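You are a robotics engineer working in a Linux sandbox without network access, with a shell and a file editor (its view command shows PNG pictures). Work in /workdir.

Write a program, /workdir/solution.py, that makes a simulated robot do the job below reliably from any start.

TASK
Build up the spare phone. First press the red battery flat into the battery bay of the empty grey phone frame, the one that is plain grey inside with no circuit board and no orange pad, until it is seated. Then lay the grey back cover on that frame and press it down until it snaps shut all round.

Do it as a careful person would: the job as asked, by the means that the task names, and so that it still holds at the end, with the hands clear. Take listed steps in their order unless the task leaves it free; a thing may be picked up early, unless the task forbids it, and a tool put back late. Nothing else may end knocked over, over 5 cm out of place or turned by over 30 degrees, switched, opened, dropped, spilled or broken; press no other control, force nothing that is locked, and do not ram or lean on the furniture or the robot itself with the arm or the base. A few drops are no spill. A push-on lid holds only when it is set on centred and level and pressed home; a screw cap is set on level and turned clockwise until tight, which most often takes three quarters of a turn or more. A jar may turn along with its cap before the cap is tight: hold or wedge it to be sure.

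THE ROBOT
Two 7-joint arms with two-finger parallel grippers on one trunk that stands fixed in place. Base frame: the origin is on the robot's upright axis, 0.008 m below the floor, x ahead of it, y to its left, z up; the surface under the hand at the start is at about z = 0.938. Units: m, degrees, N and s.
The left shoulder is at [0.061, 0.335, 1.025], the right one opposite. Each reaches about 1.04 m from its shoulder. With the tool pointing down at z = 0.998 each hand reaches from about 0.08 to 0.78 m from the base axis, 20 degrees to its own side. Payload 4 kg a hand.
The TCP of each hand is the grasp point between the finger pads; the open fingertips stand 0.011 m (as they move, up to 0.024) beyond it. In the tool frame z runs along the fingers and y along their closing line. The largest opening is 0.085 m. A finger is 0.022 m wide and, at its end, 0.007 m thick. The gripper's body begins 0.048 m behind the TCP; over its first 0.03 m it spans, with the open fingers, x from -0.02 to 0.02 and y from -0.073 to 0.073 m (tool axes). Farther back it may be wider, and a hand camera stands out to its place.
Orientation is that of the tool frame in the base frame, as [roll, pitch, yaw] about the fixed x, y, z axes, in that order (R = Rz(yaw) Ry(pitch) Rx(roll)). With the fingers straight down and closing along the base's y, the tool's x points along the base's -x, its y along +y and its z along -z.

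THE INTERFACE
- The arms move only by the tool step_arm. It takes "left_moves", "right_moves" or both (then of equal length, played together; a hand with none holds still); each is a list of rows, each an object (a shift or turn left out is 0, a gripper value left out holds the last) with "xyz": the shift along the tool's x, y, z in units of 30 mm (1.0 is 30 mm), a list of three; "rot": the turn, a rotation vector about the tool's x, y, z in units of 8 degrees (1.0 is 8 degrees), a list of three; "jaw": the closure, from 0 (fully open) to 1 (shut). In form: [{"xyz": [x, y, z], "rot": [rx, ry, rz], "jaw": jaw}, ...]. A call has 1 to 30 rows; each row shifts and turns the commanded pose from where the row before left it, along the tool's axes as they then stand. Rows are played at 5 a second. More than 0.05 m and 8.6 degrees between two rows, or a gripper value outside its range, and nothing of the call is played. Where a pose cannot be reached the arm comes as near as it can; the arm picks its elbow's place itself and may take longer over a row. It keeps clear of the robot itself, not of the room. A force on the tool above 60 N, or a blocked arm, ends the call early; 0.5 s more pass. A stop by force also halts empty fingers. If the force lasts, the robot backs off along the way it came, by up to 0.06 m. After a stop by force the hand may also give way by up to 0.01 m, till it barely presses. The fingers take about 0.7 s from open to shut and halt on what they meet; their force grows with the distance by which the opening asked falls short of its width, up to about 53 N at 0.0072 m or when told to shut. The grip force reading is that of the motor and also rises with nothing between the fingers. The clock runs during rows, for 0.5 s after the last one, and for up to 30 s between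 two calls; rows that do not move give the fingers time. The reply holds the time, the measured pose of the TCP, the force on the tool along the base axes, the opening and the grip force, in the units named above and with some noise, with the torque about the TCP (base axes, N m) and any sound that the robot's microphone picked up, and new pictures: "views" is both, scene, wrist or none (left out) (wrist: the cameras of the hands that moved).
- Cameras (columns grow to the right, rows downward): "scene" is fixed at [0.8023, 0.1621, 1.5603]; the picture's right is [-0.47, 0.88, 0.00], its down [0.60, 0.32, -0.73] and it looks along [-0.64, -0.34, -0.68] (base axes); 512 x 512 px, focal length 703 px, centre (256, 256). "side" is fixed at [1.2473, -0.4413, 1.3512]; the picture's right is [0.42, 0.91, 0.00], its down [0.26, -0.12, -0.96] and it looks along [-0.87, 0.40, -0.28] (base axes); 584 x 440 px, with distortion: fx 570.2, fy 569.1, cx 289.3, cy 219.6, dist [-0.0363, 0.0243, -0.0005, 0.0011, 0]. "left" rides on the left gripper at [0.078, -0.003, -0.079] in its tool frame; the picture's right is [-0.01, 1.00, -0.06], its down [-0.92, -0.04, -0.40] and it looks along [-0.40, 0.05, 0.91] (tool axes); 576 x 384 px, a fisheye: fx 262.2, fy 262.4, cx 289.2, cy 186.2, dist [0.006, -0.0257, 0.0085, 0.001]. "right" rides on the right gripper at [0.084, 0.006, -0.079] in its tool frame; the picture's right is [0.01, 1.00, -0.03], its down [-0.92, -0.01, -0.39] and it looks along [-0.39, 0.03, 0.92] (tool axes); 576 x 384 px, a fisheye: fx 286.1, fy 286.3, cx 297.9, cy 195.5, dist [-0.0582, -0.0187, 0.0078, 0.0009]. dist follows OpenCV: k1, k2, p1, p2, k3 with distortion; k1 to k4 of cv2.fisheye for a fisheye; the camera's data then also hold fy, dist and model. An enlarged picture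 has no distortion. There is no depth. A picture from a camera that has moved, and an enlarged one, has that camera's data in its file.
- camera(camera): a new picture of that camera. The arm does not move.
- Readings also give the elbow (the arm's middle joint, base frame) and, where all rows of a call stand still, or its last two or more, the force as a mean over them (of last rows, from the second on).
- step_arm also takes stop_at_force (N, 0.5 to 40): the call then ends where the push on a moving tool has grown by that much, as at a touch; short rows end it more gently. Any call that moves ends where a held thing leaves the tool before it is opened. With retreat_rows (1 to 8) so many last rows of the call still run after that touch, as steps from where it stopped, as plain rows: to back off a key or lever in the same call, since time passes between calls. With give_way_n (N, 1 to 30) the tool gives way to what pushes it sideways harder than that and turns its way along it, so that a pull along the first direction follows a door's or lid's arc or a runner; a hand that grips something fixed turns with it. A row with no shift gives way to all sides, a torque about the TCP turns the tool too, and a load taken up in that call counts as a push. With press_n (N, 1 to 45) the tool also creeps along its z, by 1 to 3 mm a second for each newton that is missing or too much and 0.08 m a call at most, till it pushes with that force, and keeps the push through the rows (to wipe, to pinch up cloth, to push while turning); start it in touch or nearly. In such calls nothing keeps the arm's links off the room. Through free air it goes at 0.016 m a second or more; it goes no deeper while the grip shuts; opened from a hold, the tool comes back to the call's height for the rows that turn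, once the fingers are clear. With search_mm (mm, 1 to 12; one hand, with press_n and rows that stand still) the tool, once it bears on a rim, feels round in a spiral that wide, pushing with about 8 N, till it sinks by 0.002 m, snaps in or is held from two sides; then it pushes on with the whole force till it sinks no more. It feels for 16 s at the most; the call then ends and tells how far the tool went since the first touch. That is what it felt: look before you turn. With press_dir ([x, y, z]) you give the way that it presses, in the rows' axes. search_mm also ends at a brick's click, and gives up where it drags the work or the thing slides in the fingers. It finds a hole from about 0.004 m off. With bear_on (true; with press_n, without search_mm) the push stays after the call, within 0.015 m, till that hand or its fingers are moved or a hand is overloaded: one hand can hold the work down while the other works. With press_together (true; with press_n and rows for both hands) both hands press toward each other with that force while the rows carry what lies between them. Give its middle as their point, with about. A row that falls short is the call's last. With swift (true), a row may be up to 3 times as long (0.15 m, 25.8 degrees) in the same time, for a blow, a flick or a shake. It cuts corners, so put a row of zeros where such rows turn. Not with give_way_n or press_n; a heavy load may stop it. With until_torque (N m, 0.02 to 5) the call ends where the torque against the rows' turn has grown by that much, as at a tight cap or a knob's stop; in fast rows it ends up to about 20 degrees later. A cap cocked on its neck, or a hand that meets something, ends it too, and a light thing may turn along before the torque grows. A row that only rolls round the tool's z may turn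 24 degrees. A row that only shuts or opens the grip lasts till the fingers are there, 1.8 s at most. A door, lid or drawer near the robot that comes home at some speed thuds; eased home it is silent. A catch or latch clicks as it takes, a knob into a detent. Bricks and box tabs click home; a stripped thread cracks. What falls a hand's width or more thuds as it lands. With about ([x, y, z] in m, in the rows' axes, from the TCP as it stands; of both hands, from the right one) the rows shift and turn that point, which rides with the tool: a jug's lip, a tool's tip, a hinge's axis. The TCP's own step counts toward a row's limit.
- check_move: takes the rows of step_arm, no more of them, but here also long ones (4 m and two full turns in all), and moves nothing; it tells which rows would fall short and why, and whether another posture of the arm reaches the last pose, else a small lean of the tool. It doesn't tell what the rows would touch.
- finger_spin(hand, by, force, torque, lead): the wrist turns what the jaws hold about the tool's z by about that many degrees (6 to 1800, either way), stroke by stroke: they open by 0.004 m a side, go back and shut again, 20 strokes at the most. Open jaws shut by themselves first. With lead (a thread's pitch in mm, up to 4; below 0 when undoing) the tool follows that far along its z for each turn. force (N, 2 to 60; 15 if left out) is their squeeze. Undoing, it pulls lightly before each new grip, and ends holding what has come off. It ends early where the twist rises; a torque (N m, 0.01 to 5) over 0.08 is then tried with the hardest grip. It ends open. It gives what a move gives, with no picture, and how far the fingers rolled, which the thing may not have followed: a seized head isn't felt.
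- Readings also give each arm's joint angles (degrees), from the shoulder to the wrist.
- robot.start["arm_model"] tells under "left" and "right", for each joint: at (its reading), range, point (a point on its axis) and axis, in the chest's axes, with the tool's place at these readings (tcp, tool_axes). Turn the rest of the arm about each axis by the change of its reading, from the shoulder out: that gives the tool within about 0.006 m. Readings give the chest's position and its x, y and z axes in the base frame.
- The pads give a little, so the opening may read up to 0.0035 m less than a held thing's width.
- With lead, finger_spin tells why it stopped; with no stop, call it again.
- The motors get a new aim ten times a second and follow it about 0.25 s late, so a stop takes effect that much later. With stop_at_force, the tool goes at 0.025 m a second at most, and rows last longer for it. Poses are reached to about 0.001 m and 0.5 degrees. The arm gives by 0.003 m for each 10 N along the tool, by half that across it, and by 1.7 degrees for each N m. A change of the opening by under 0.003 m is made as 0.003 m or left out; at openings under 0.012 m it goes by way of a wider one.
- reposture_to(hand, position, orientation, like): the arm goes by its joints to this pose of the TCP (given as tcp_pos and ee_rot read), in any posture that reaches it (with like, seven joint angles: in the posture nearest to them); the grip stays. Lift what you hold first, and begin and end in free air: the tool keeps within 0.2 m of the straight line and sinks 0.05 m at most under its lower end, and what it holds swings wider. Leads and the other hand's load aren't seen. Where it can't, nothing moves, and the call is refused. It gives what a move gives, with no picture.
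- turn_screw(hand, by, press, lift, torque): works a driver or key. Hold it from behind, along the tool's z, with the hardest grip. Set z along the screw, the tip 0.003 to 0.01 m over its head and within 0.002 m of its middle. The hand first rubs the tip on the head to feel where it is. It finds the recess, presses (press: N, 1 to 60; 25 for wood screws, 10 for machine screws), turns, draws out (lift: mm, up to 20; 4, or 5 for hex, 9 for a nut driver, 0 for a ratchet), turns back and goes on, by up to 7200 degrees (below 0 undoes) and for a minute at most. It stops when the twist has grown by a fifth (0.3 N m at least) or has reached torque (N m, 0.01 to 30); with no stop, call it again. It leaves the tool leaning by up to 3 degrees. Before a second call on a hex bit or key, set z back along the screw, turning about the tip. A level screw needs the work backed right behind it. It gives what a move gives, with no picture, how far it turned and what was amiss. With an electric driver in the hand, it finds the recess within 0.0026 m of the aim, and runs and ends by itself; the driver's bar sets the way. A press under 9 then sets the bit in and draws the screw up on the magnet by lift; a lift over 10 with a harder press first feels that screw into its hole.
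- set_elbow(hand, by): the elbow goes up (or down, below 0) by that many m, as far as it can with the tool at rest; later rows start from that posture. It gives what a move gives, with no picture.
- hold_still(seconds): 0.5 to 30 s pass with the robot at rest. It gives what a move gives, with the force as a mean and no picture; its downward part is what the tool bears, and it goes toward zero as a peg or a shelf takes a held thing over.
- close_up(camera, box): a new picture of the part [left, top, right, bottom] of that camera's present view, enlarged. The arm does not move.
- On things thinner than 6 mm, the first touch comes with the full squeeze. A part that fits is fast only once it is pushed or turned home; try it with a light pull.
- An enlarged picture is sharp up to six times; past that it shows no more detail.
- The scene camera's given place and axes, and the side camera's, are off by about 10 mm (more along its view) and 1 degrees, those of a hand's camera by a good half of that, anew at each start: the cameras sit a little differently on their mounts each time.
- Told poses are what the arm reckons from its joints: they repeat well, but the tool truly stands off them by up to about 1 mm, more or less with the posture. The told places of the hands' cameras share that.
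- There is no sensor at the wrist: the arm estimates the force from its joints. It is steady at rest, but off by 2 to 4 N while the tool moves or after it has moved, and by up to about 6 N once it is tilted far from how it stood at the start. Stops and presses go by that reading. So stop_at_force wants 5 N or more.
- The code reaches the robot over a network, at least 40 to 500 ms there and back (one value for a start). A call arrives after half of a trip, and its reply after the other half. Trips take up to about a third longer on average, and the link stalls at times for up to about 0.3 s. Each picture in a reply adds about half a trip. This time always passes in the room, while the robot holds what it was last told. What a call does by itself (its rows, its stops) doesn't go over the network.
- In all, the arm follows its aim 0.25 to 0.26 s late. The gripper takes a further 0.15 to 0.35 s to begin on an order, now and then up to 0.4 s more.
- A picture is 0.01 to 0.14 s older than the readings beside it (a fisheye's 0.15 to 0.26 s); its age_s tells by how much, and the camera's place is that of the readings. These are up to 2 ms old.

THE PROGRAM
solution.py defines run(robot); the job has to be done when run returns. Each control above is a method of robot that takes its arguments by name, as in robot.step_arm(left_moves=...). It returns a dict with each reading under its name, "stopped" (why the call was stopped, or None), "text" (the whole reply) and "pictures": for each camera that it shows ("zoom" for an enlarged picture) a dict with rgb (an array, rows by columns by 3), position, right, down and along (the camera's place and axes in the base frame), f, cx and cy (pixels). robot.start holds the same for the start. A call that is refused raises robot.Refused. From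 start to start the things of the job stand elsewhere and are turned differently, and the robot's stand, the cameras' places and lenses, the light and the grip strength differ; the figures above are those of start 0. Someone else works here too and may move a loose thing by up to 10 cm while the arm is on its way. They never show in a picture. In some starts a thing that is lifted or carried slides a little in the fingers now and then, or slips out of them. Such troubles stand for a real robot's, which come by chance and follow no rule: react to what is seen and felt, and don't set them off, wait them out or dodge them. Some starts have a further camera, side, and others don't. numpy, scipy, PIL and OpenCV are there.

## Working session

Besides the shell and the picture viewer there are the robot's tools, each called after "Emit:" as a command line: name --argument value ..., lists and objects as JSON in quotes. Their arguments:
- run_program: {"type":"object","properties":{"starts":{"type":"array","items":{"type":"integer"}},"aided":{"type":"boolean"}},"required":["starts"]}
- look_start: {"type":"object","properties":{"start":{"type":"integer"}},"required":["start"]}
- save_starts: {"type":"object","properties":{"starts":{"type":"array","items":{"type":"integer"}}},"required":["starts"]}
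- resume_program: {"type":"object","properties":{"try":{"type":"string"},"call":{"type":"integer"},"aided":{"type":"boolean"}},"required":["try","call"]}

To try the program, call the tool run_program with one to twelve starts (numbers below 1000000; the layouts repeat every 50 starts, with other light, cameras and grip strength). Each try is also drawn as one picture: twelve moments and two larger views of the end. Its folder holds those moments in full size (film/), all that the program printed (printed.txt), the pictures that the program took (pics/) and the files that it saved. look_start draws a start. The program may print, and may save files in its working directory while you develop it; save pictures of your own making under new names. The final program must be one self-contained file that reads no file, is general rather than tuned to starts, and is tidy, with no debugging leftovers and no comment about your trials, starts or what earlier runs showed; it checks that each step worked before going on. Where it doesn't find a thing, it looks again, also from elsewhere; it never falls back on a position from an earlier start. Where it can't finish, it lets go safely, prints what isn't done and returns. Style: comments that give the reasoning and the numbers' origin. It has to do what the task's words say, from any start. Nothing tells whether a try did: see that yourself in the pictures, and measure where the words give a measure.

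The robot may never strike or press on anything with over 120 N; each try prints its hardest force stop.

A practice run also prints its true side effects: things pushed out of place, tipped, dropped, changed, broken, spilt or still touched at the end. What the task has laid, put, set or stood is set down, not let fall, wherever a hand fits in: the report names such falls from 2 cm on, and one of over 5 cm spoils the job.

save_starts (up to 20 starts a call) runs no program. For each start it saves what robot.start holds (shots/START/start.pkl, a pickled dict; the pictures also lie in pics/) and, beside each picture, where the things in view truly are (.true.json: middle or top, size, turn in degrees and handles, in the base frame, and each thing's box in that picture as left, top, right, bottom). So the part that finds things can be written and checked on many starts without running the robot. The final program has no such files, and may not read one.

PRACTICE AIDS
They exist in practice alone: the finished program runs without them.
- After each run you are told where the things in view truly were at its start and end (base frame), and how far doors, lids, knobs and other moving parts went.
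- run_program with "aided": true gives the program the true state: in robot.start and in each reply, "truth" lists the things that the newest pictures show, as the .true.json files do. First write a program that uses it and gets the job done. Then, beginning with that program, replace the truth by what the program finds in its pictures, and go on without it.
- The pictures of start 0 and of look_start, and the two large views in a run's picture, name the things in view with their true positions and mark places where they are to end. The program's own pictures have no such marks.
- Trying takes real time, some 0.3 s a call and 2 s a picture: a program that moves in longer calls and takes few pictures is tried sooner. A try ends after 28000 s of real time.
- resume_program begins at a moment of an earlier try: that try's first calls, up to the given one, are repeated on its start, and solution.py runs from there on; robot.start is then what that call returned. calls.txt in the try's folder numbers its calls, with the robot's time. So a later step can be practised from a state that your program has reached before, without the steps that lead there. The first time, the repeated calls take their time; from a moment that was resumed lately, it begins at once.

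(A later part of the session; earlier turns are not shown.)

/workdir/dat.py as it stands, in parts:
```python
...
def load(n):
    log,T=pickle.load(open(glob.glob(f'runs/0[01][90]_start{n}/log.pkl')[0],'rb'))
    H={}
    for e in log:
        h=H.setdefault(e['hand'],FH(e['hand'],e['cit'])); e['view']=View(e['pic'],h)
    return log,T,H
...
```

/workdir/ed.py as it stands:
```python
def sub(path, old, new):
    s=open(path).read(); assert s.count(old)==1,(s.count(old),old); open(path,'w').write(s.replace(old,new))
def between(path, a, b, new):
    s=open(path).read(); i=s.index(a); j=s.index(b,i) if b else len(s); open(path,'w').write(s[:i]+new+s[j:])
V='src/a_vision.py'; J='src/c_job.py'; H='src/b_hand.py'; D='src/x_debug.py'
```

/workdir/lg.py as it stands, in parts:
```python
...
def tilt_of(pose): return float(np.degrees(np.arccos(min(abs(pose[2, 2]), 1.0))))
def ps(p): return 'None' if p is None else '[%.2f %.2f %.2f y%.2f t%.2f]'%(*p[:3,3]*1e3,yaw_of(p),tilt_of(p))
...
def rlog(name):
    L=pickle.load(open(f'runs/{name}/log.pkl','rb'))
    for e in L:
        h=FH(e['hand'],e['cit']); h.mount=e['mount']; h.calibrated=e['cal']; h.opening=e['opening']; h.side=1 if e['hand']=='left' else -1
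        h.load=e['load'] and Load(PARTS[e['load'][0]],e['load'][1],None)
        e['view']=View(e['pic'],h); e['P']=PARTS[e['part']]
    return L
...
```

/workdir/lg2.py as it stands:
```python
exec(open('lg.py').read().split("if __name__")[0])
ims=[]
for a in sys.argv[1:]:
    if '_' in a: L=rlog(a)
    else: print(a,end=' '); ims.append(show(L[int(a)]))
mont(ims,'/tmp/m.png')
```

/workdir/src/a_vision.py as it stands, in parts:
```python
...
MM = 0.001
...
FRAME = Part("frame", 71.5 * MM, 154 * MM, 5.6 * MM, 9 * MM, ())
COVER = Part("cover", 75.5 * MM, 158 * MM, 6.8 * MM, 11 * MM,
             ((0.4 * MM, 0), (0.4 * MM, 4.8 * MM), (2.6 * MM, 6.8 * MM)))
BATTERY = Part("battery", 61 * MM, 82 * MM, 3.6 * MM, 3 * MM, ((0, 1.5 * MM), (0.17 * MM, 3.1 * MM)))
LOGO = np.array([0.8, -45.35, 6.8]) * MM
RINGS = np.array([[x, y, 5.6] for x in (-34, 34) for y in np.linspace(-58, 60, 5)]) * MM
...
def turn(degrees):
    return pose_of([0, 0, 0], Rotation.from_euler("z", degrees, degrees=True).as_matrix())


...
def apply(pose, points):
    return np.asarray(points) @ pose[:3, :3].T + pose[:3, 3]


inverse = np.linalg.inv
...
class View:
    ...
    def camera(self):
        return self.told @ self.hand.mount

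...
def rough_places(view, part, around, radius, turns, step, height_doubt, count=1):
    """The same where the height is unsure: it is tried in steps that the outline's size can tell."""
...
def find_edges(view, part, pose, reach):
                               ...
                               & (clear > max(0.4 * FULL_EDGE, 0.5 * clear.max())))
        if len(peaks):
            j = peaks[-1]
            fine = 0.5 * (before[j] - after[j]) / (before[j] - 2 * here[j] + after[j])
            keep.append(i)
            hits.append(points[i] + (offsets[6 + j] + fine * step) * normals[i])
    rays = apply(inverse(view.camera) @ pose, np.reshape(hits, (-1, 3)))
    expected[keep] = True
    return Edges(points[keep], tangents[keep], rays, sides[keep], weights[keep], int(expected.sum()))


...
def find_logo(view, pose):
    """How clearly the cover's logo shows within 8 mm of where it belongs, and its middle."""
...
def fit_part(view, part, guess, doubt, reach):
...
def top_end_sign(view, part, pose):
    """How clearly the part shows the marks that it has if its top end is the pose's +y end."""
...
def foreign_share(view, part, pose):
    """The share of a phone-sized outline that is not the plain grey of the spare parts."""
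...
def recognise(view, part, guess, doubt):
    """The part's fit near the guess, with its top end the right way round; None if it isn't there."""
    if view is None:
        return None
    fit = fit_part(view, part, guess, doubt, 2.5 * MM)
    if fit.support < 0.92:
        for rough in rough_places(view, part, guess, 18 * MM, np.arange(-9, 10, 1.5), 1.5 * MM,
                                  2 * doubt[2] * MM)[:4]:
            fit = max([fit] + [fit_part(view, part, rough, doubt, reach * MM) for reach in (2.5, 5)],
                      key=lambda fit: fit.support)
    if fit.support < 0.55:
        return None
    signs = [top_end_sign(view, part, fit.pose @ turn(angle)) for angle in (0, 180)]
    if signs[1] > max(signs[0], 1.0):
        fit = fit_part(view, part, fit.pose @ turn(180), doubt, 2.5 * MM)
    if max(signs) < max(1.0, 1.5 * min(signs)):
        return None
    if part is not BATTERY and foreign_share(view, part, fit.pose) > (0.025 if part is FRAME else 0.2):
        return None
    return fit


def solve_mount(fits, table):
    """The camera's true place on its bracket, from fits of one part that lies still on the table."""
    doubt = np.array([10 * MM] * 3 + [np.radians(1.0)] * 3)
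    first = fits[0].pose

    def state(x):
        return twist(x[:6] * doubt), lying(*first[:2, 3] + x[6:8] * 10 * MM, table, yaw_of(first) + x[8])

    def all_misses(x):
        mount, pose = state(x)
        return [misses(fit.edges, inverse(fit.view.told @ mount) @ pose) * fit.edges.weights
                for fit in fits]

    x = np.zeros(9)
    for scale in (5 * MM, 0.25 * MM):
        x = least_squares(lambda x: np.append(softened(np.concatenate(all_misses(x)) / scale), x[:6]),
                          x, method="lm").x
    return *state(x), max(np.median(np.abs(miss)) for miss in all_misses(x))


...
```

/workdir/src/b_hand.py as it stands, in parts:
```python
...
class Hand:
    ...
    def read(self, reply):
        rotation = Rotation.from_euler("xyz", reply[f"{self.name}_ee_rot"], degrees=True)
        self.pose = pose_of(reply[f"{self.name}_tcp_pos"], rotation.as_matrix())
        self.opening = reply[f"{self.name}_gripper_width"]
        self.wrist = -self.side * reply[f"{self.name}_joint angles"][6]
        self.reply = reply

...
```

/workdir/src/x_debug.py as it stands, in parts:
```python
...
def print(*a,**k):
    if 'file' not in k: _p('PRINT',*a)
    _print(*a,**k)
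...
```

View /tmp/m.png

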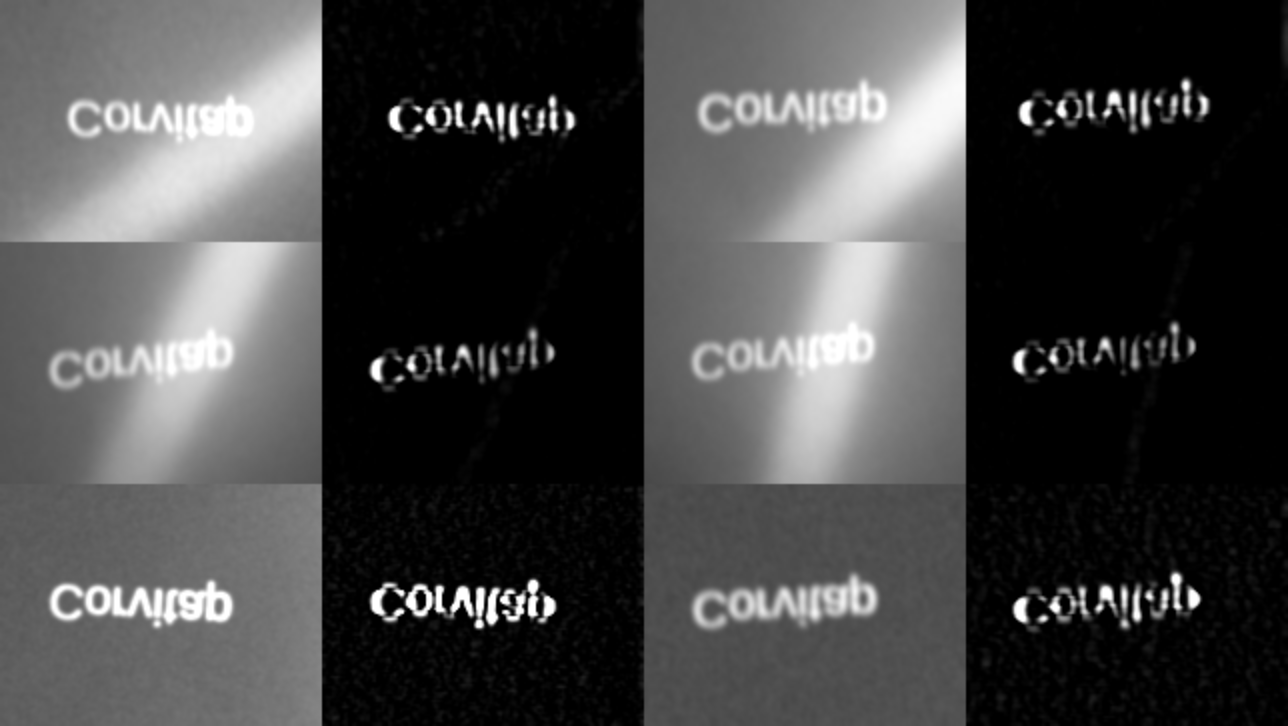

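```bash
cd /workdir && python3 - <<'E'
exec(open('ed.py').read())
between(V,'    box = np.s_[row - 14','\n\ndef find_marks','''    box = np.s_[row - 14:row + 15, max(column - 60, 0):column + 61]
    rows, columns = np.nonzero(strokes[box] >= min(1.5 * whole.max(), strokes[box].max()))
    return float(whole.max()) / 0.025, points[box][int(np.median(rows)), int(np.percentile(columns, [2, 98]).mean())]
''')
E
cat > t21.py <<'E'
import os
exec(open('lg.py').read().split("if __name__")[0])
for name in sorted(os.path.basename(os.path.dirname(p)) for p in glob.glob('runs/0[12][0-9]*/log.pkl')):
    if name<'017': continue
    out=[]
    for i,e in enumerate(rlog(name)):
        if e['part']!='cover' or e['pose'] is None or tilt_of(e['pose'])>1.2: continue
        c,p=find_logo(e['view'],e['pose'])
        out.append([c,*(apply(inverse(e['pose']),p)[:2]*1e3)])
    if out: print(name,len(out),np.min(out,0),np.median(out,0),np.max(out,0))
E
python3 t21.py
```

```text
017_start0 3 [  5.88  -0.45 -46.1 ] [  6.17  -0.2  -45.6 ] [  7.31  -0.2  -44.85]
017_start1 6 [  4.14  -0.2  -45.85] [  4.52  -0.2  -45.35] [  5.39   0.05 -45.35]
018_start12 8 [  3.3   -0.45 -45.85] [  3.99  -0.32 -45.35] [  4.81  -0.2  -45.35]
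018_start2 5 [  3.66  -0.2  -45.85] [  4.57  -0.2  -45.35] [  5.05  -0.2  -44.6 ]
018_start3 4 [  6.44  -0.2  -45.35] [  6.92  -0.2  -45.35] [  7.14  -0.2  -45.35]
018_start4 4 [  3.15  -0.7  -45.1 ] [  3.23  -0.7  -45.1 ] [  3.3  -0.7 -45.1]
019_start0 21 [  6.14  -0.95 -47.85] [  6.82   0.05 -46.35] [  7.15   0.55 -44.85]
019_start12 26 [  1.23  -0.45 -45.85] [  5.42  -0.2  -45.6 ] [  5.64   2.05 -44.85]
019_start4 2 [  3.13  -0.7  -45.35] [  4.24  -0.45 -45.23] [  5.34  -0.2  -45.1 ]
020_start0 12 [  5.97  -0.2  -46.35] [  7.19  -0.2  -46.1 ] [  9.97   0.05 -45.1 ]
020_start9 1 [  4.58  -0.2  -45.35] [  4.58  -0.2  -45.35] [  4.58  -0.2  -45.35]
021_start5 6 [  4.2  -0.2 -45.1] [  4.3  -0.2 -45.1] [  4.36  -0.2  -45.1 ]
021_start6 5 [  3.43  -0.45 -46.85] [  4.56  -0.2  -45.35] [  5.11   0.55 -45.1 ]
022_start14 17 [  5.76  -0.95 -46.1 ] [  6.09  -0.2  -45.35] [  6.91  -0.2  -45.1 ]
022_start7 5 [  3.15  -0.7  -45.35] [  4.36  -0.2  -45.35] [  5.36   0.05 -45.1 ]
022_start8 12 [  1.72  -1.7  -46.1 ] [  3.13  -0.2  -45.1 ] [  3.75   0.05 -44.85]
```

```bash
cd /workdir && python3 - <<'E'
exec(open('ed.py').read())
sub(V,'LOGO = np.array([0.8, -45.35, 6.8]) * MM','LOGO = np.array([0, -45.3, 6.8]) * MM')
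sub(V,'weights[keep], int(expected.sum()))','weights[keep], (expected.sum() + shown.sum()) / 2)')
between(V,'    fit = fit_part(view, part, guess, doubt, 2.5 * MM)\n    if fit.support < 0.92','\n\ndef solve_mount','''    fits = [fit_part(view, part, guess, doubt, 2.5 * MM)]
    if fits[0].support < 0.92:
        for rough in rough_places(view, part, guess, 18 * MM, np.arange(-9, 10, 1.5), 1.5 * MM,
                                  2 * doubt[2] * MM)[:4]:
            fits += [fit_part(view, part, rough, doubt, reach * MM) for reach in (2.5, 5)]
    for fit in sorted(fits, key=lambda fit: -fit.support)[:3]:
        if fit.support < 0.55:
            break
        signs = [top_end_sign(view, part, fit.pose @ turn(angle)) for angle in (0, 180)]
        if max(signs) < max(1.0, 1.5 * min(signs)):
            continue
        if signs[1] > signs[0]:
            fit = fit_part(view, part, fit.pose @ turn(180), doubt, 2.5 * MM)
        if part is BATTERY or foreign_share(view, part, fit.pose) < (0.025 if part is FRAME else 0.2):
            return fit
    return None
''')
E
cat > t22.py <<'E'
exec(open('lg.py').read().split("if __name")[0])
from multiprocessing import Pool
def one(n):
    L=rlog(n); out=[n]; last=None
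    for i,e in enumerate(L):
        if e['part']!='cover' or e['load'] or not e['cal']: continue
        if last==e['t'] and e['pose'] is None: continue
        last=e['t']
        if e['pose'] is None and e['view'].camera[2,3]>1.2: continue
        f=recognise(e['view'],COVER,e['guess'],*e['doubts'])
        out.append('%3d %.1f %s %-45s -> %s'%(i,e['t'],'hi' if e['view'].camera[2,3]>1.2 else '  ',ps(e['pose']),f and '%.2f %s'%(f.support,ps(f.pose))))
    return out
if __name__=='__main__':
    for o in Pool(2).map(one,sys.argv[1:]): print('\n'.join(o))
E
python3 t22.py 022_start7 022_start8
```

```text
022_start7
 36 282.4    [481.31 -227.58 932.79 y-170.62 t0.24]        -> 1.00 [481.30 -227.55 932.80 y-170.63 t0.20]
 37 304.9    [489.46 -197.03 933.07 y-140.71 t0.22]        -> 1.00 [489.47 -197.01 933.07 y-140.71 t0.17]
 38 307.4    [488.99 -196.93 932.68 y-140.64 t0.09]        -> 1.00 [489.00 -196.93 932.68 y-140.64 t0.06]
 40 314.9    [488.94 -196.88 932.71 y-140.62 t0.10]        -> 1.00 [488.93 -196.86 932.71 y-140.62 t0.05]
 41 337.0    None                                          -> 0.76 [475.83 -51.18 934.17 y-51.87 t1.46]
 42 337.0    [476.54 -49.62 938.32 y-51.32 t4.73]          -> 0.93 [476.54 -49.68 938.21 y-51.33 t4.77]
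 43 340.5    None                                          -> 0.82 [476.79 -49.59 937.06 y-51.81 t3.57]
 57 354.1 hi [479.32 -47.91 934.58 y-51.45 t3.92]          -> 0.93 [479.31 -47.88 934.56 y-51.52 t3.80]
 58 365.4    None                                          -> 0.80 [476.72 -50.00 937.01 y-51.67 t4.30]
 72 380.7 hi [479.25 -48.11 935.68 y-51.40 t4.14]          -> 0.93 [479.25 -48.09 935.67 y-51.45 t4.05]
 73 393.3    None                                          -> 0.81 [476.86 -50.11 937.46 y-51.81 t4.15]
 87 407.8 hi [477.20 -49.95 936.87 y-51.47 t4.37]          -> 1.00 [477.15 -49.94 936.89 y-51.57 t4.23]
 88 419.2    None                                          -> 0.78 [476.54 -49.99 937.12 y-51.62 t3.12]
102 434.6 hi [477.25 -49.59 936.26 y-51.36 t4.73]          -> 1.00 [477.25 -49.53 936.25 y-51.46 t4.56]
103 447.1    None                                          -> 0.81 [476.44 -50.17 937.02 y-51.63 t4.38]
120 461.2 hi [476.27 -48.88 938.73 y-50.47 t3.51]          -> 0.96 [476.26 -48.89 938.71 y-50.46 t3.50]
121 475.2    None                                          -> 0.84 [476.56 -49.67 937.45 y-51.57 t4.53]
135 490.7 hi [479.19 -47.98 935.19 y-51.42 t4.12]          -> 0.93 [479.18 -47.95 935.19 y-51.50 t3.98]
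136 502.0    None                                          -> 0.80 [476.84 -49.85 936.22 y-51.94 t3.58]
022_start8
 49 323.7    [476.27 -242.15 931.00 y-167.93 t0.07]        -> 1.00 [476.26 -242.16 931.01 y-167.93 t0.09]
 50 344.7    [453.72 -139.20 934.52 y-112.61 t4.03]        -> 0.84 [453.69 -139.13 934.60 y-112.54 t4.01]
 51 347.2    [451.68 -138.79 933.49 y-112.64 t4.11]        -> 0.98 [453.57 -139.31 934.47 y-112.90 t4.45]
 52 349.3    [451.62 -139.25 933.32 y-112.68 t4.02]        -> 0.97 [451.65 -139.23 933.29 y-112.69 t3.81]
 53 350.8    [453.63 -139.53 934.08 y-112.93 t4.43]        -> 0.99 [453.59 -139.51 934.08 y-112.92 t4.43]
 54 370.9    [452.32 -61.10 936.82 y-53.59 t0.15]          -> 0.98 [452.35 -61.19 936.80 y-53.54 t0.23]
 55 373.4    [445.76 -63.52 927.98 y-52.72 t2.47]          -> 0.87 [451.90 -61.87 936.70 y-53.49 t0.36]
 56 375.5    [443.78 -63.94 924.72 y-52.54 t3.36]          -> 0.88 [452.46 -61.14 936.95 y-53.63 t0.15]
 57 377.6    [446.52 -63.11 928.94 y-52.97 t2.30]          -> 0.87 [451.95 -61.37 937.19 y-53.58 t0.24]
 68 386.3 hi [452.47 -61.75 936.20 y-53.50 t0.74]          -> 0.96 [452.45 -61.71 936.23 y-53.57 t0.80]
 69 400.5    [446.48 -63.19 929.24 y-52.81 t2.13]          -> 0.87 [451.68 -61.83 936.75 y-53.49 t0.34]
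 70 402.6    [443.08 -64.13 924.34 y-52.54 t3.39]          -> 0.84 [451.44 -61.82 936.48 y-53.52 t0.38]
 81 411.3 hi [452.53 -61.97 936.19 y-53.52 t0.78]          -> 0.96 [452.52 -61.94 936.22 y-53.57 t0.81]
 82 425.4    [447.21 -62.88 930.23 y-52.83 t1.96]          -> 0.88 [451.72 -61.80 936.81 y-53.47 t0.37]
 83 427.4    [443.11 -64.36 924.46 y-52.53 t3.38]          -> 0.87 [451.67 -62.00 936.68 y-53.52 t0.37]
 94 436.2 hi [452.49 -61.93 935.87 y-53.53 t0.71]          -> 0.96 [452.46 -61.92 935.87 y-53.59 t0.80]
 95 450.2    [451.78 -61.73 936.61 y-53.49 t0.36]          -> 0.88 [451.78 -61.74 936.61 y-53.49 t0.36]
 96 452.4    [451.75 -61.88 936.76 y-53.51 t0.38]          -> 0.88 [451.75 -61.88 936.76 y-53.51 t0.37]
 97 474.4    [428.91 -17.10 934.81 y-35.82 t4.33]          -> 0.90 [428.89 -17.12 934.81 y-35.82 t4.34]
 98 476.5    None                                          -> 0.77 [429.22 -17.23 934.32 y-35.87 t1.95]
113 490.2 hi [429.52 -18.43 937.62 y-35.15 t3.22]          -> 0.94 [429.51 -18.46 937.61 y-35.15 t3.20]
114 504.1    None                                          -> 0.79 [429.03 -17.24 934.39 y-35.83 t2.33]
129 516.9 hi [429.37 -19.21 939.38 y-35.36 t3.86]          -> 0.90 [429.35 -19.25 939.39 y-35.37 t3.86]
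130 530.8    [428.55 -17.95 934.46 y-35.85 t4.35]          -> 0.77 [428.60 -17.89 934.50 y-35.85 t4.35]
131 532.9    [429.27 -17.02 934.53 y-35.83 t1.86]          -> 0.81 [429.06 -17.14 934.54 y-35.84 t2.61]
132 553.3    [469.77 -18.19 935.88 y-26.82 t1.41]          -> 0.87 [469.58 -18.29 935.87 y-26.79 t2.15]
133 554.8    [469.71 -18.20 935.73 y-26.84 t1.37]          -> 0.86 [469.53 -18.28 935.69 y-26.82 t2.06]
134 556.3    [469.58 -18.12 935.73 y-26.82 t1.39]          -> 0.87 [469.41 -18.21 935.69 y-26.80 t2.03]
135 577.9    None                                          -> 0.93 [465.82 -36.49 935.63 y-22.76 t5.00]
152 591.1 hi [466.03 -36.91 935.56 y-22.92 t5.26]          -> 0.93 [466.04 -36.89 935.48 y-22.93 t5.28]
153 604.3    [466.90 -36.43 936.56 y-22.66 t0.65]          -> 0.86 [466.32 -36.32 936.40 y-22.80 t4.84]
154 606.5    [466.92 -36.51 936.38 y-22.65 t0.35]          -> 0.87 [466.20 -36.42 936.02 y-22.84 t4.89]
155 628.6    [481.05 -40.04 936.41 y-30.33 t1.36]          -> 0.97 [480.75 -40.22 936.35 y-30.30 t2.30]
156 630.1    [480.84 -40.27 936.27 y-30.31 t1.83]          -> 0.98 [480.78 -40.24 936.26 y-30.30 t2.26]
157 631.6    [480.73 -40.22 936.41 y-30.32 t1.39]          -> 0.98 [480.43 -40.38 936.38 y-30.29 t2.47]
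160 664.9    [481.94 -42.71 932.51 y-29.49 t0.46]          -> 1.00 [481.93 -42.71 932.50 y-29.49 t0.41]
```

```bash
cd /workdir && sed -i "s/f=recognise(e\['view'\],COVER,e\['guess'\],\*e\['doubts'\])/f=recognise(e['view'],COVER,e['guess'],(10,10,4,2,4,5))/" t22.py; python3 t22.py 022_start7 022_start8 | cut -c1-13,60-200 | grep -v hi | paste - - ; n=$(grep -n "DROP cover" runs/022_start14/dbg.txt | tail -1 | cut -d: -f1); sed -n "$n,\$p" runs/022_start14/dbg.txt | grep -E "DROP|PRINT|room|shove|sweep|touch|rests|Fit|check_load|carry|lower" | sed -E 's/sight +(left|right) ([a-z]+) \[[^]]*\]/see \1 \2/'| cut -c1-150 | head -70
```

```text
022_start7	 36 282.4    -> 1.00 [481.30 -227.55 932.80 y-170.63 t0.21]
 37 304.9    -> 1.00 [489.46 -197.02 933.08 y-140.70 t0.20]	 38 307.4    -> 1.00 [489.00 -196.93 932.68 y-140.64 t0.06]
 40 314.9    -> 1.00 [488.95 -196.88 932.71 y-140.62 t0.06]	 41 337.0    -> 0.92 [476.44 -49.67 938.31 y-51.26 t4.74]
 42 337.0    -> 0.83 [476.87 -49.75 937.50 y-51.60 t4.82]	 43 340.5    -> 0.86 [476.84 -49.70 937.34 y-51.73 t4.87]
 58 365.4    -> 0.89 [476.92 -49.92 937.11 y-51.68 t4.83]	 73 393.3    -> 0.89 [476.94 -50.06 937.82 y-51.75 t4.87]
 88 419.2    -> 0.87 [476.88 -50.00 937.32 y-51.70 t4.87]	103 447.1    -> 0.89 [476.65 -50.05 937.17 y-51.68 t4.84]
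121 475.2    -> 0.96 [476.14 -49.57 938.49 y-51.19 t4.80]	136 502.0    -> 0.89 [476.71 -49.88 937.06 y-51.69 t4.83]
022_start8	 49 323.7    -> 1.00 [476.26 -242.16 931.01 y-167.93 t0.09]
 50 344.7    -> 0.84 [453.74 -139.41 934.40 y-112.74 t4.30]	 51 347.2    -> 0.98 [453.60 -139.38 934.39 y-112.95 t4.62]
 52 349.3    -> 0.99 [451.71 -139.31 933.36 y-112.71 t4.22]	 53 350.8    -> 0.97 [453.61 -139.58 934.00 y-112.96 t4.60]
 54 370.9    -> 0.98 [452.31 -61.18 936.90 y-53.56 t0.30]	 55 373.4    -> 0.87 [451.90 -61.87 936.70 y-53.49 t0.36]
 56 375.5    -> 0.87 [452.45 -61.14 936.97 y-53.62 t0.16]	 57 377.6    -> 0.87 [451.95 -61.37 937.19 y-53.58 t0.24]
 69 400.5    -> 0.87 [451.69 -61.83 936.76 y-53.49 t0.34]	 70 402.6    -> 0.84 [451.44 -61.82 936.48 y-53.52 t0.39]
 82 425.4    -> 0.88 [451.72 -61.80 936.81 y-53.47 t0.37]	 83 427.4    -> 0.87 [451.67 -62.00 936.68 y-53.52 t0.38]
 95 450.2    -> 0.88 [451.78 -61.74 936.61 y-53.49 t0.36]	 96 452.4    -> 0.88 [451.75 -61.88 936.76 y-53.51 t0.37]
 97 474.4    -> 0.94 [429.17 -16.75 934.95 y-35.71 t4.52]	 98 476.5    -> 0.76 [428.50 -17.69 934.36 y-35.90 t4.47]
114 504.1    -> 0.85 [429.04 -16.90 934.79 y-35.73 t4.51]	130 530.8    -> 0.83 [427.82 -17.70 932.01 y-35.22 t4.91]
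131 532.9    -> 0.84 [427.84 -17.23 932.17 y-35.26 t4.94]	132 553.3    -> 0.88 [469.45 -18.36 935.91 y-26.77 t2.78]
133 554.8    -> 0.86 [469.39 -18.38 935.72 y-26.79 t2.75]	134 556.3    -> 0.86 [469.27 -18.29 935.74 y-26.77 t2.72]
135 577.9    -> 1.00 [465.78 -36.35 935.68 y-22.71 t5.46]	153 604.3    -> 0.86 [466.28 -36.30 936.41 y-22.81 t5.13]
154 606.5    -> 0.88 [466.20 -36.35 936.05 y-22.84 t5.13]	155 628.6    -> 1.00 [480.54 -40.37 936.35 y-30.28 t3.10]
156 630.1    -> 0.97 [480.58 -40.38 936.27 y-30.28 t3.05]	157 631.6    -> 0.95 [480.18 -40.57 936.39 y-30.27 t3.36]
160 664.9    -> 1.00 [481.93 -42.71 932.50 y-29.49 t0.42]	
 429.4 DROP cover -12.9 12.8 -4.1
 429.4 > carry  [445.56 -48.15 936.48 y-165.52 t0.28]
 432.8 PRINT Looking again: the cover slipped out of the fingers.
 437.9 see right cover -> Fit(0.99 [446.43 -48.02 941.58 y-165.99 t4.40])
 440.3 see right cover -> Fit(0.99 [446.54 -48.09 941.43 y-165.97 t4.35])
 440.3 rests_in_seat  cover -> False
 442.7 see right cover -> Fit(1.00 [446.55 -48.00 941.45 y-165.97 t4.36])
 451.5 touch 3.69
 456.7 > carry  [514.29 25.36 936.87 y-161.42 t0.28]
 458.6 check_load change [0.02 0.19 0.4 ] [ 0.05 -0.37  0.25]
 458.6 PRINT Looking again: the frame is no longer where it was.
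 458.6 > carry  [510.55 -200.00 936.20 y-165.97 t0.00]
 472.1 lower  [510.55 -200.00 936.20 y-165.97 t0.00] 3.00 -> 1.21
 482.4 see left frame -> Fit(1.00 [428.14 -36.37 938.61 y-161.06 t0.12])
 482.4 see right cover -> Fit(0.97 [510.14 -199.31 936.17 y-165.94 t0.22])
 491.2 see right frame -> Fit(0.95 [429.87 -39.71 936.37 y-161.09 t0.27])
 491.2 > pick  cover Fit(0.95 [429.87 -39.71 936.37 y-161.09 t0.27])
 494.2 see right cover -> Fit(1.00 [511.11 -200.34 936.66 y-166.00 t0.08])
 502.1 touch 0.59
 507.1 > carry  [514.54 26.30 936.72 y-161.09 t0.27]
 509.8 check_load change [-0.18 -0.41 -3.77] [-0.22 -0.01  0.12]
 509.8 PRINT Looking again: the frame is no longer where it was.
 509.8 > carry  [511.11 -200.34 936.20 y-166.00 t0.00]
 521.6 lower  [511.11 -200.34 936.20 y-166.00 t0.00] 3.00 -> 0.54
 531.9 see left frame -> Fit(1.00 [428.17 -36.69 938.08 y-161.10 t0.23])
 531.9 see right cover -> Fit(0.97 [510.16 -199.60 935.97 y-166.05 t0.23])
 540.5 see right frame -> Fit(0.95 [429.96 -39.34 936.45 y-161.13 t0.21])
 540.5 > pick  cover Fit(0.95 [429.96 -39.34 936.45 y-161.13 t0.21])
 543.5 see right cover -> Fit(1.00 [510.84 -200.74 936.70 y-166.10 t0.10])
 551.4 touch 0.60
 557.8 > carry  [514.69 26.60 936.66 y-161.13 t0.21]
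 560.5 check_load change [-0.15  0.29  0.1 ] [-0.19 -0.02  0.02]
 560.5 PRINT Looking again: the frame is no longer where it was.
 560.5 > carry  [510.84 -200.74 936.20 y-166.10 t0.00]
 566.4 PRINT Looking again: the cover slipped out of the fingers.
 571.6 see right cover -> Fit(0.86 [508.19 -64.42 938.01 y-163.55 t1.74])
 576.0 see right cover -> Fit(0.87 [508.20 -64.44 937.88 y-163.74 t1.19])
 578.5 see right cover -> Fit(0.90 [508.41 -64.38 937.81 y-163.76 t1.09])
 578.5 rests_in_seat  cover -> False
 581.0 see right cover -> Fit(0.89 [508.14 -64.57 937.82 y-163.74 t1.12])
 581.0 room [0 0 0 0 0 0 0 0 0 0 0 0 0 0 0 0 0 0 0 0 0]
 581.0 > shove cover [508.14 -64.57 937.82 y-163.74 t1.12] rel [-65.82 49.15 1.50 y-2.61 t0.90]
 581.0 PRINT Looking again: the cover is hemmed in.
 588.4 see left frame -> Fit(1.00 [423.67 -37.99 938.07 y-165.38 t0.08])
 588.4 see right cover -> Fit(1.00 [507.14 -63.20 936.47 y-164.12 t0.01])
 597.7 see right frame -> Fit(0.95 [424.96 -40.94 936.24 y-165.42 t0.16])
 597.7 > pick  cover Fit(0.95 [424.96 -40.94 936.24 y-165.42 t0.16])
 599.9 see right cover -> Fit(0.88 [508.12 -64.29 937.85 y-163.76 t1.11])
 599.9 room [0 0 0 0 0 0 0 0 0 0 1 1 1 1 1 1 1 1 1 1 1]
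 599.9 room [9 9 9 9 9 9 9 9 9 9 9 9 9 9 9 9 9 9 9 9 9]
 599.9 > shove cover [508.12 -64.29 936.20 y-163.76 t0.00] rel [-74.61 43.53 0.10 y1.66 t0.16]
 615.2    shoved to [0.63 -62.98 25.00 y-90.34 t0.22]
 617.0 PRINT Looking again: the cover had to be pushed to a better place.
 618.9 see right cover -> Fit(0.83 [516.37 -91.11 938.05 y-163.37 t1.63])
 622.0 see right frame -> Fit(0.90 [425.13 -41.05 936.36 y-165.42 t0.20])
 622.0 > pick  cover Fit(0.90 [425.13 -41.05 936.36 y-165.42 t0.20])
 624.6 see right cover -> Fit(0.85 [516.42 -91.13 937.60 y-163.59 t0.96])
 624.6 room [ 1  1  1  1  1  1  1  1  1  2  2  2  2  2  2  2 22 22 22 22 22]
 624.6 room [22 22 22  9  9  9  9  9  9  9  9  9  9  9  9  9  9  9  9  9  9]
 633.2 touch 0.49
 638.4 > carry  [523.36 -15.49 936.36 y-165.42 t0.20]
 641.5 check_load change [-0.45 -0.79  0.39] [-0.09 -0.01 -0.39]
 641.5 see right frame -> Fit(1.00 [424.87 -41.38 936.23 y-165.37 t0.20])
 641.5 > carry  [424.87 -41.38 936.23 y-165.37 t0.20]
 654.9 lower  [424.87 -41.38 936.23 y-165.37 t0.20] 0.35 -> 1.93
 660.3 see right cover -> Fit(1.00 [424.09 -41.52 937.96 y-165.39 t0.07])
 668.9 rests_in_seat  cover -> True
 690.1 PRINT The cover is pressed home.
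```

```bash
cd /workdir && python3 lg.py 022_start14 | awk '$2==458.6 || $2==581.0 || $2==509.8' | cut -c1-150 | head -20
```

```text
59 458.6 right cover ((1, 3, 1, 2, 0.4, 1),) [513.41 25.08 949.52 y-161.37 t0.34] [513.45 24.89 949.92 y-161.12 t0.71]
60 458.6 right frame ((10, 10, 1.5, 0.3, 0.3, 5),) [429.23 -40.15 936.20 y-161.42 t0.00] None
61 458.6 right frame ((10, 10, 1.5, 0.3, 0.3, 5),) [434.23 -32.65 936.20 y21.00 t0.00] None
62 458.6 right frame ((10, 10, 1.5, 0.3, 0.3, 5),) [446.73 12.35 936.20 y111.00 t0.00] None
63 458.6 right frame ((10, 10, 1.5, 0.3, 0.3, 5),) [546.73 87.35 936.20 y93.00 t0.00] None
64 458.6 right frame ((10, 10, 1.5, 0.3, 0.3, 5),) [546.73 -2.65 936.20 y156.00 t0.00] None
65 458.6 right frame ((10, 10, 1.5, 0.3, 0.3, 5),) [511.73 24.85 936.20 y129.00 t0.00] None
66 458.6 right frame ((10, 10, 1.5, 0.3, 0.3, 5),) [376.73 -155.15 936.20 y69.00 t0.00] None
71 509.8 right cover ((1, 3, 1, 2, 0.4, 1),) [514.39 26.55 950.85 y-161.29 t0.34] [514.44 27.01 947.09 y-161.18 t0.51]
72 509.8 right frame ((10, 10, 1.5, 0.3, 0.3, 5),) [429.87 -39.71 936.20 y-161.09 t0.00] None
73 509.8 right frame ((10, 10, 1.5, 0.3, 0.3, 5),) [434.87 -34.71 936.20 y21.00 t0.00] None
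74 509.8 right frame ((10, 10, 1.5, 0.3, 0.3, 5),) [447.37 10.29 936.20 y108.00 t0.00] None
75 509.8 right frame ((10, 10, 1.5, 0.3, 0.3, 5),) [514.87 10.29 936.20 y21.00 t0.00] None
76 509.8 right frame ((10, 10, 1.5, 0.3, 0.3, 5),) [547.37 85.29 936.20 y93.00 t0.00] None
77 509.8 right frame ((10, 10, 1.5, 0.3, 0.3, 5),) [497.37 -37.21 936.20 y108.00 t0.00] None
78 509.8 right frame ((10, 10, 1.5, 0.3, 0.3, 5),) [467.37 57.79 936.20 y111.00 t0.00] None
95 581.0 right cover ((10, 10, 4, 2, 2, 5),) [508.41 -64.38 936.20 y-163.76 t0.00] [508.14 -64.57 937.82 y-163.74 t1.12]
```

```bash
cd /workdir && python3 lg2.py 022_start14 59 60 71 72 95 101
```

```text
59 60   unrecognised; plain fit 0.0 [430.06 -39.87 936.12 y-161.11 t0.19] [6.450177431106567, 0.0] 0.0003118178983473651
71 72   unrecognised; plain fit 0.0 [430.03 -39.83 936.04 y-161.12 t0.19] [6.3995349407196045, 0.0] 0.00031201248049921997
95 101 
```

View /tmp/m.png

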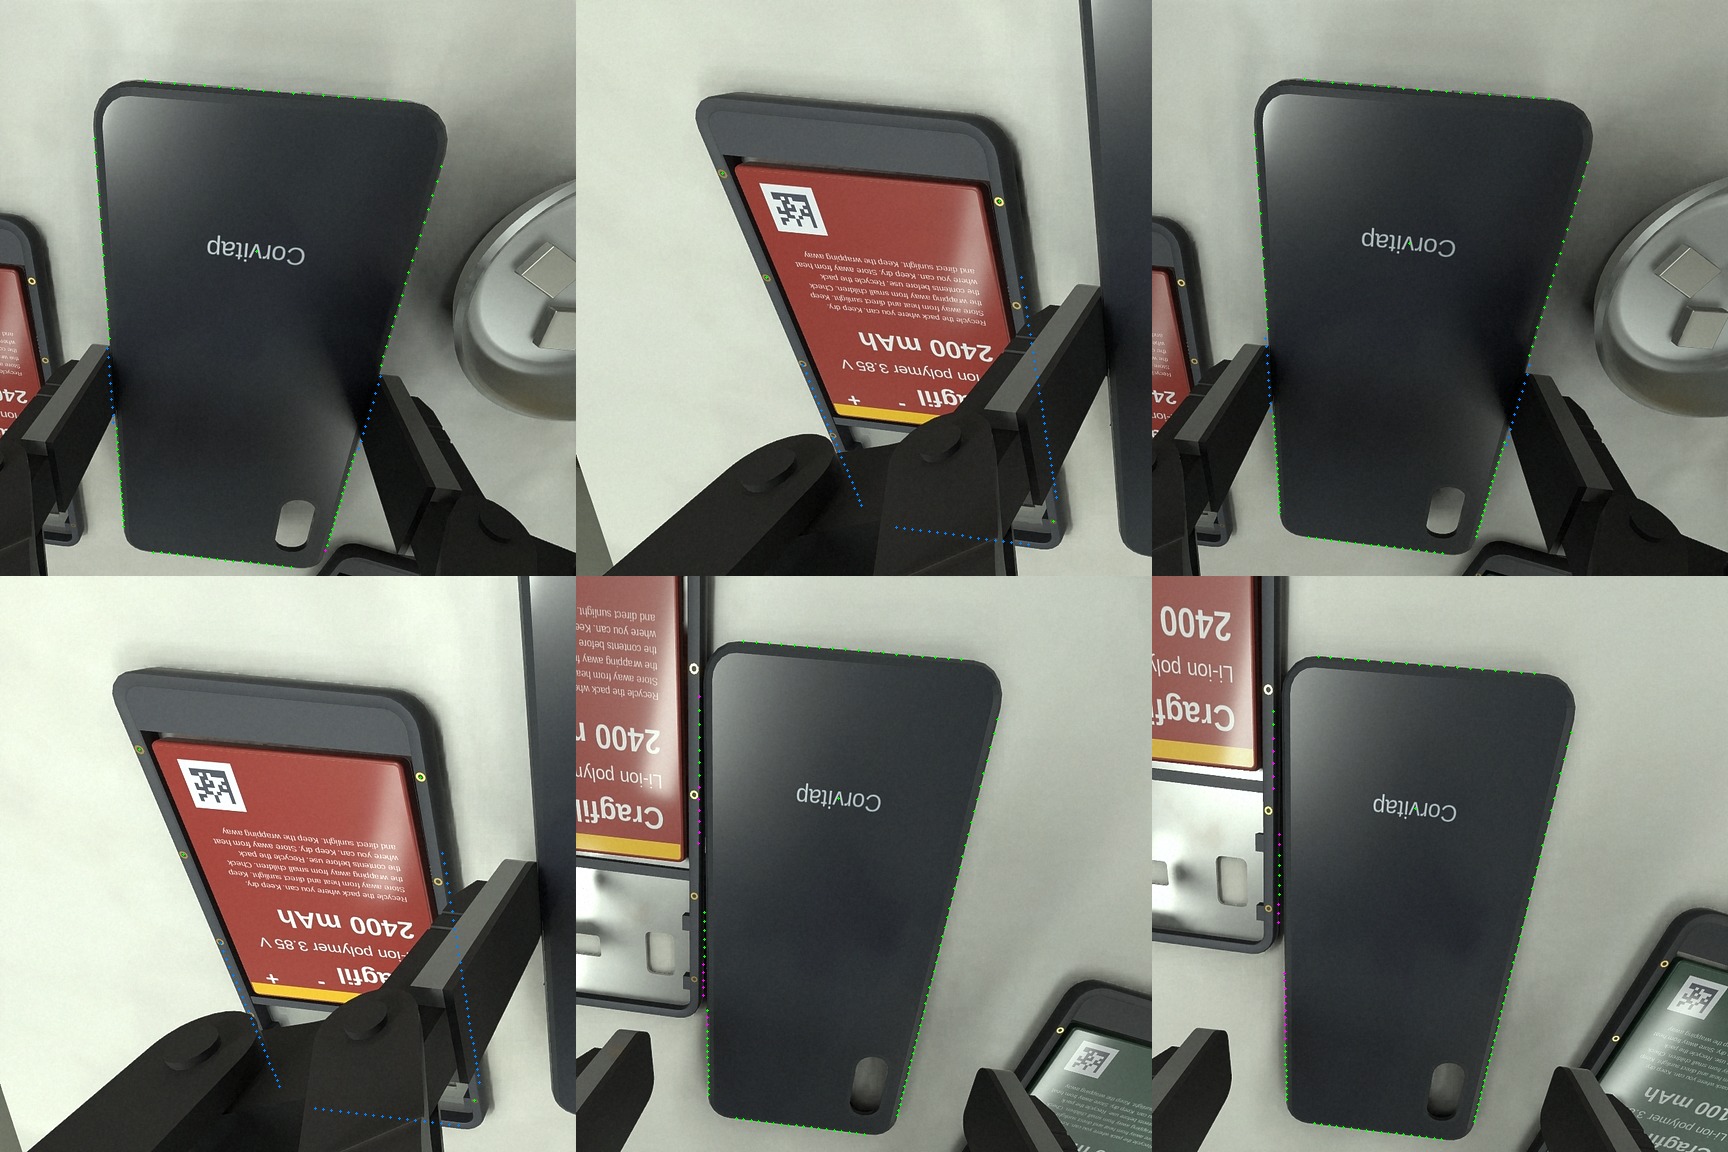

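```bash
cd /workdir && n=$(grep -n "DROP battery" runs/022_start14/dbg.txt | tail -1 | cut -d: -f1); sed -n "$n,+60p" runs/022_start14/dbg.txt | grep -E "DROP|PRINT|room|shove|sweep|touch|rests|Fit|check_load|lower|heard|feel" | sed -E 's/sight +(left|right) ([a-z]+) \[[^]]*\]/see \1 \2/'| cut -c1-150 | head -44
```

```text
 191.3 DROP battery -6.3 0.3 -1.5
 194.9 PRINT Looking again: the battery slipped out of the fingers.
 199.9 see right battery -> Fit(0.98 [432.12 -18.33 940.79 y-163.52 t2.75])
 202.0 see right battery -> Fit(0.98 [432.10 -18.65 940.65 y-163.53 t2.81])
 202.0 see right frame -> Fit(0.70 [430.96 -40.66 936.16 y-161.67 t0.13])
 202.0 rests_in_seat  battery -> False
 204.7 see right battery -> Fit(0.98 [431.96 -18.93 940.66 y-163.52 t2.76])
 204.7 room [ 1 11 11 10 10 10 10 10 10 10 10 10 10 10  9  9  9  9  9  9  9]
 204.7 > sweep_into_bay 
 212.4 touch 5.30
 217.4 PRINT Looking again: the battery had to be pushed to a better place.
 218.8 see right battery -> Fit(1.00 [424.61 -20.97 940.34 y-161.70 t2.74])
 220.8 see right battery -> Fit(0.99 [424.65 -21.08 940.62 y-161.73 t2.58])
 220.8 see right frame -> Fit(0.80 [427.82 -41.69 936.50 y-160.88 t0.26])
 220.8 rests_in_seat  battery -> False
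 223.3 see right battery -> Fit(0.95 [424.44 -20.89 940.75 y-161.73 t2.43])
 223.3 room [1 6 6 6 6 6 6 6 6 6 6 6 6 6 6 6 6 6 6 5 5]
 223.3 > sweep_into_bay 
 230.3 touch 5.90
 235.1 PRINT Looking again: the battery had to be pushed to a better place.
 236.5 see right battery -> Fit(0.99 [421.44 -22.19 940.64 y-160.68 t0.14])
 238.2 see right battery -> Fit(0.98 [421.27 -22.05 940.86 y-160.68 t0.21])
 238.2 see right frame -> Fit(1.00 [428.18 -41.14 936.53 y-161.43 t0.27])
 247.4 feel  [421.27 -22.05 940.86 y-160.68 t0.21] -> 7.00
 247.4 rests_in_seat  battery -> True
 255.5 feel  [421.27 -22.05 940.86 y-160.68 t0.21] -> 6.90
 258.2    #154 step_arm 36 [0.4221, -0.0211, 0.9651] [-4.7, -4.8, 36.0] 0.0 [34.7, 26.5, -8.7, 87.9, 4.7, 65.1, 64.4] ['heard: snap']
 263.8 feel  [421.27 -22.05 940.86 y-160.68 t0.21] -> 5.60
 269.6 feel  [413.67 -0.38 940.89 y-160.68 t0.21] -> 5.70
 275.5 feel  [428.87 -43.71 940.84 y-160.68 t0.21] -> 5.80
 277.2 PRINT The battery is pressed home.
 278.5 see right frame -> Fit(0.90 [429.00 -40.04 936.48 y-161.45 t0.21])
 278.5 > pick  cover Fit(0.90 [429.00 -40.04 936.48 y-161.45 t0.21])
 281.4 see right cover -> Fit(1.00 [443.16 -215.93 936.89 y168.44 t0.06])
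 289.7 touch 0.39
 294.9 DROP cover 76.2 0.6 3.3
 299.3 PRINT Looking again: the cover slipped out of the fingers.
 304.3 see right cover -> Fit(0.97 [356.22 -64.63 939.38 y-157.90 t2.97])
 307.2 see right frame -> Fit(1.00 [429.23 -40.15 936.52 y-161.42 t0.28])
 307.2 > pick  cover Fit(1.00 [429.23 -40.15 936.52 y-161.42 t0.28])
 309.3 see right cover -> Fit(0.95 [356.41 -64.67 939.34 y-157.90 t2.99])
 309.3 room [ 9  9  9  9  9  9  9  9  9  9  9  9  9 11 12 13 14 15 17 18 19]
 309.3 room [9 9 9 9 9 9 9 9 9 9 9 9 9 9 9 9 9 9 9 9 9]
 317.9 touch 3.89
```

```bash
cd /workdir && python3 - <<'E'
import json,glob,cv2,numpy as np
rows=[]
for n in range(20):
    T={}
    for f in glob.glob(f'shots/{n}/pics/*.true.json'):
        d=json.load(open(f))
        for t in (d if isinstance(d,list) else d.get('things',[])):
            T[t['name']]=t
    t=T.get('spare phone frame'); print(n,{k:v for k,v in t.items() if k in('middle','centre','turn','yaw','turn_deg')} if t else None)
ims=[cv2.imread(f'shots/{n}/pics/'+sorted(x.split('/')[-1] for x in glob.glob(f'shots/{n}/pics/*scene.png'))[0]) for n in (14,17)]
cv2.imwrite('/tmp/m.png',np.hstack(ims))
E
```

```text
0 {'centre': [0.42, -0.027, 0.941], 'yaw': -96.0}
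1 {'centre': [0.445, 0.022, 0.926], 'yaw': 81.0}
2 {'centre': [0.488, -0.079, 0.93], 'yaw': 113.0}
3 {'centre': [0.545, 0.176, 0.935], 'yaw': 15.0}
4 {'centre': [0.404, -0.061, 0.924], 'yaw': 167.0}
5 {'centre': [0.511, -0.071, 0.929], 'yaw': 68.0}
6 {'centre': [0.527, -0.063, 0.928], 'yaw': -96.0}
7 {'centre': [0.408, -0.032, 0.935], 'yaw': -54.0}
8 {'centre': [0.553, -0.053, 0.934], 'yaw': -26.0}
9 {'centre': [0.411, -0.136, 0.929], 'yaw': -172.0}
10 {'centre': [0.483, -0.019, 0.94], 'yaw': -136.0}
11 {'centre': [0.43, 0.071, 0.934], 'yaw': 122.0}
12 {'centre': [0.572, 0.218, 0.939], 'yaw': -1.0}
13 {'centre': [0.382, -0.023, 0.925], 'yaw': 19.0}
14 {'centre': [0.349, -0.016, 0.939], 'yaw': -161.0}
15 {'centre': [0.494, 0.067, 0.936], 'yaw': -159.0}
16 {'centre': [0.519, 0.016, 0.925], 'yaw': -169.0}
17 {'centre': [0.352, -0.057, 0.943], 'yaw': 174.0}
18 {'centre': [0.433, 0.09, 0.94], 'yaw': 106.0}
19 {'centre': [0.485, 0.065, 0.924], 'yaw': -165.0}
```

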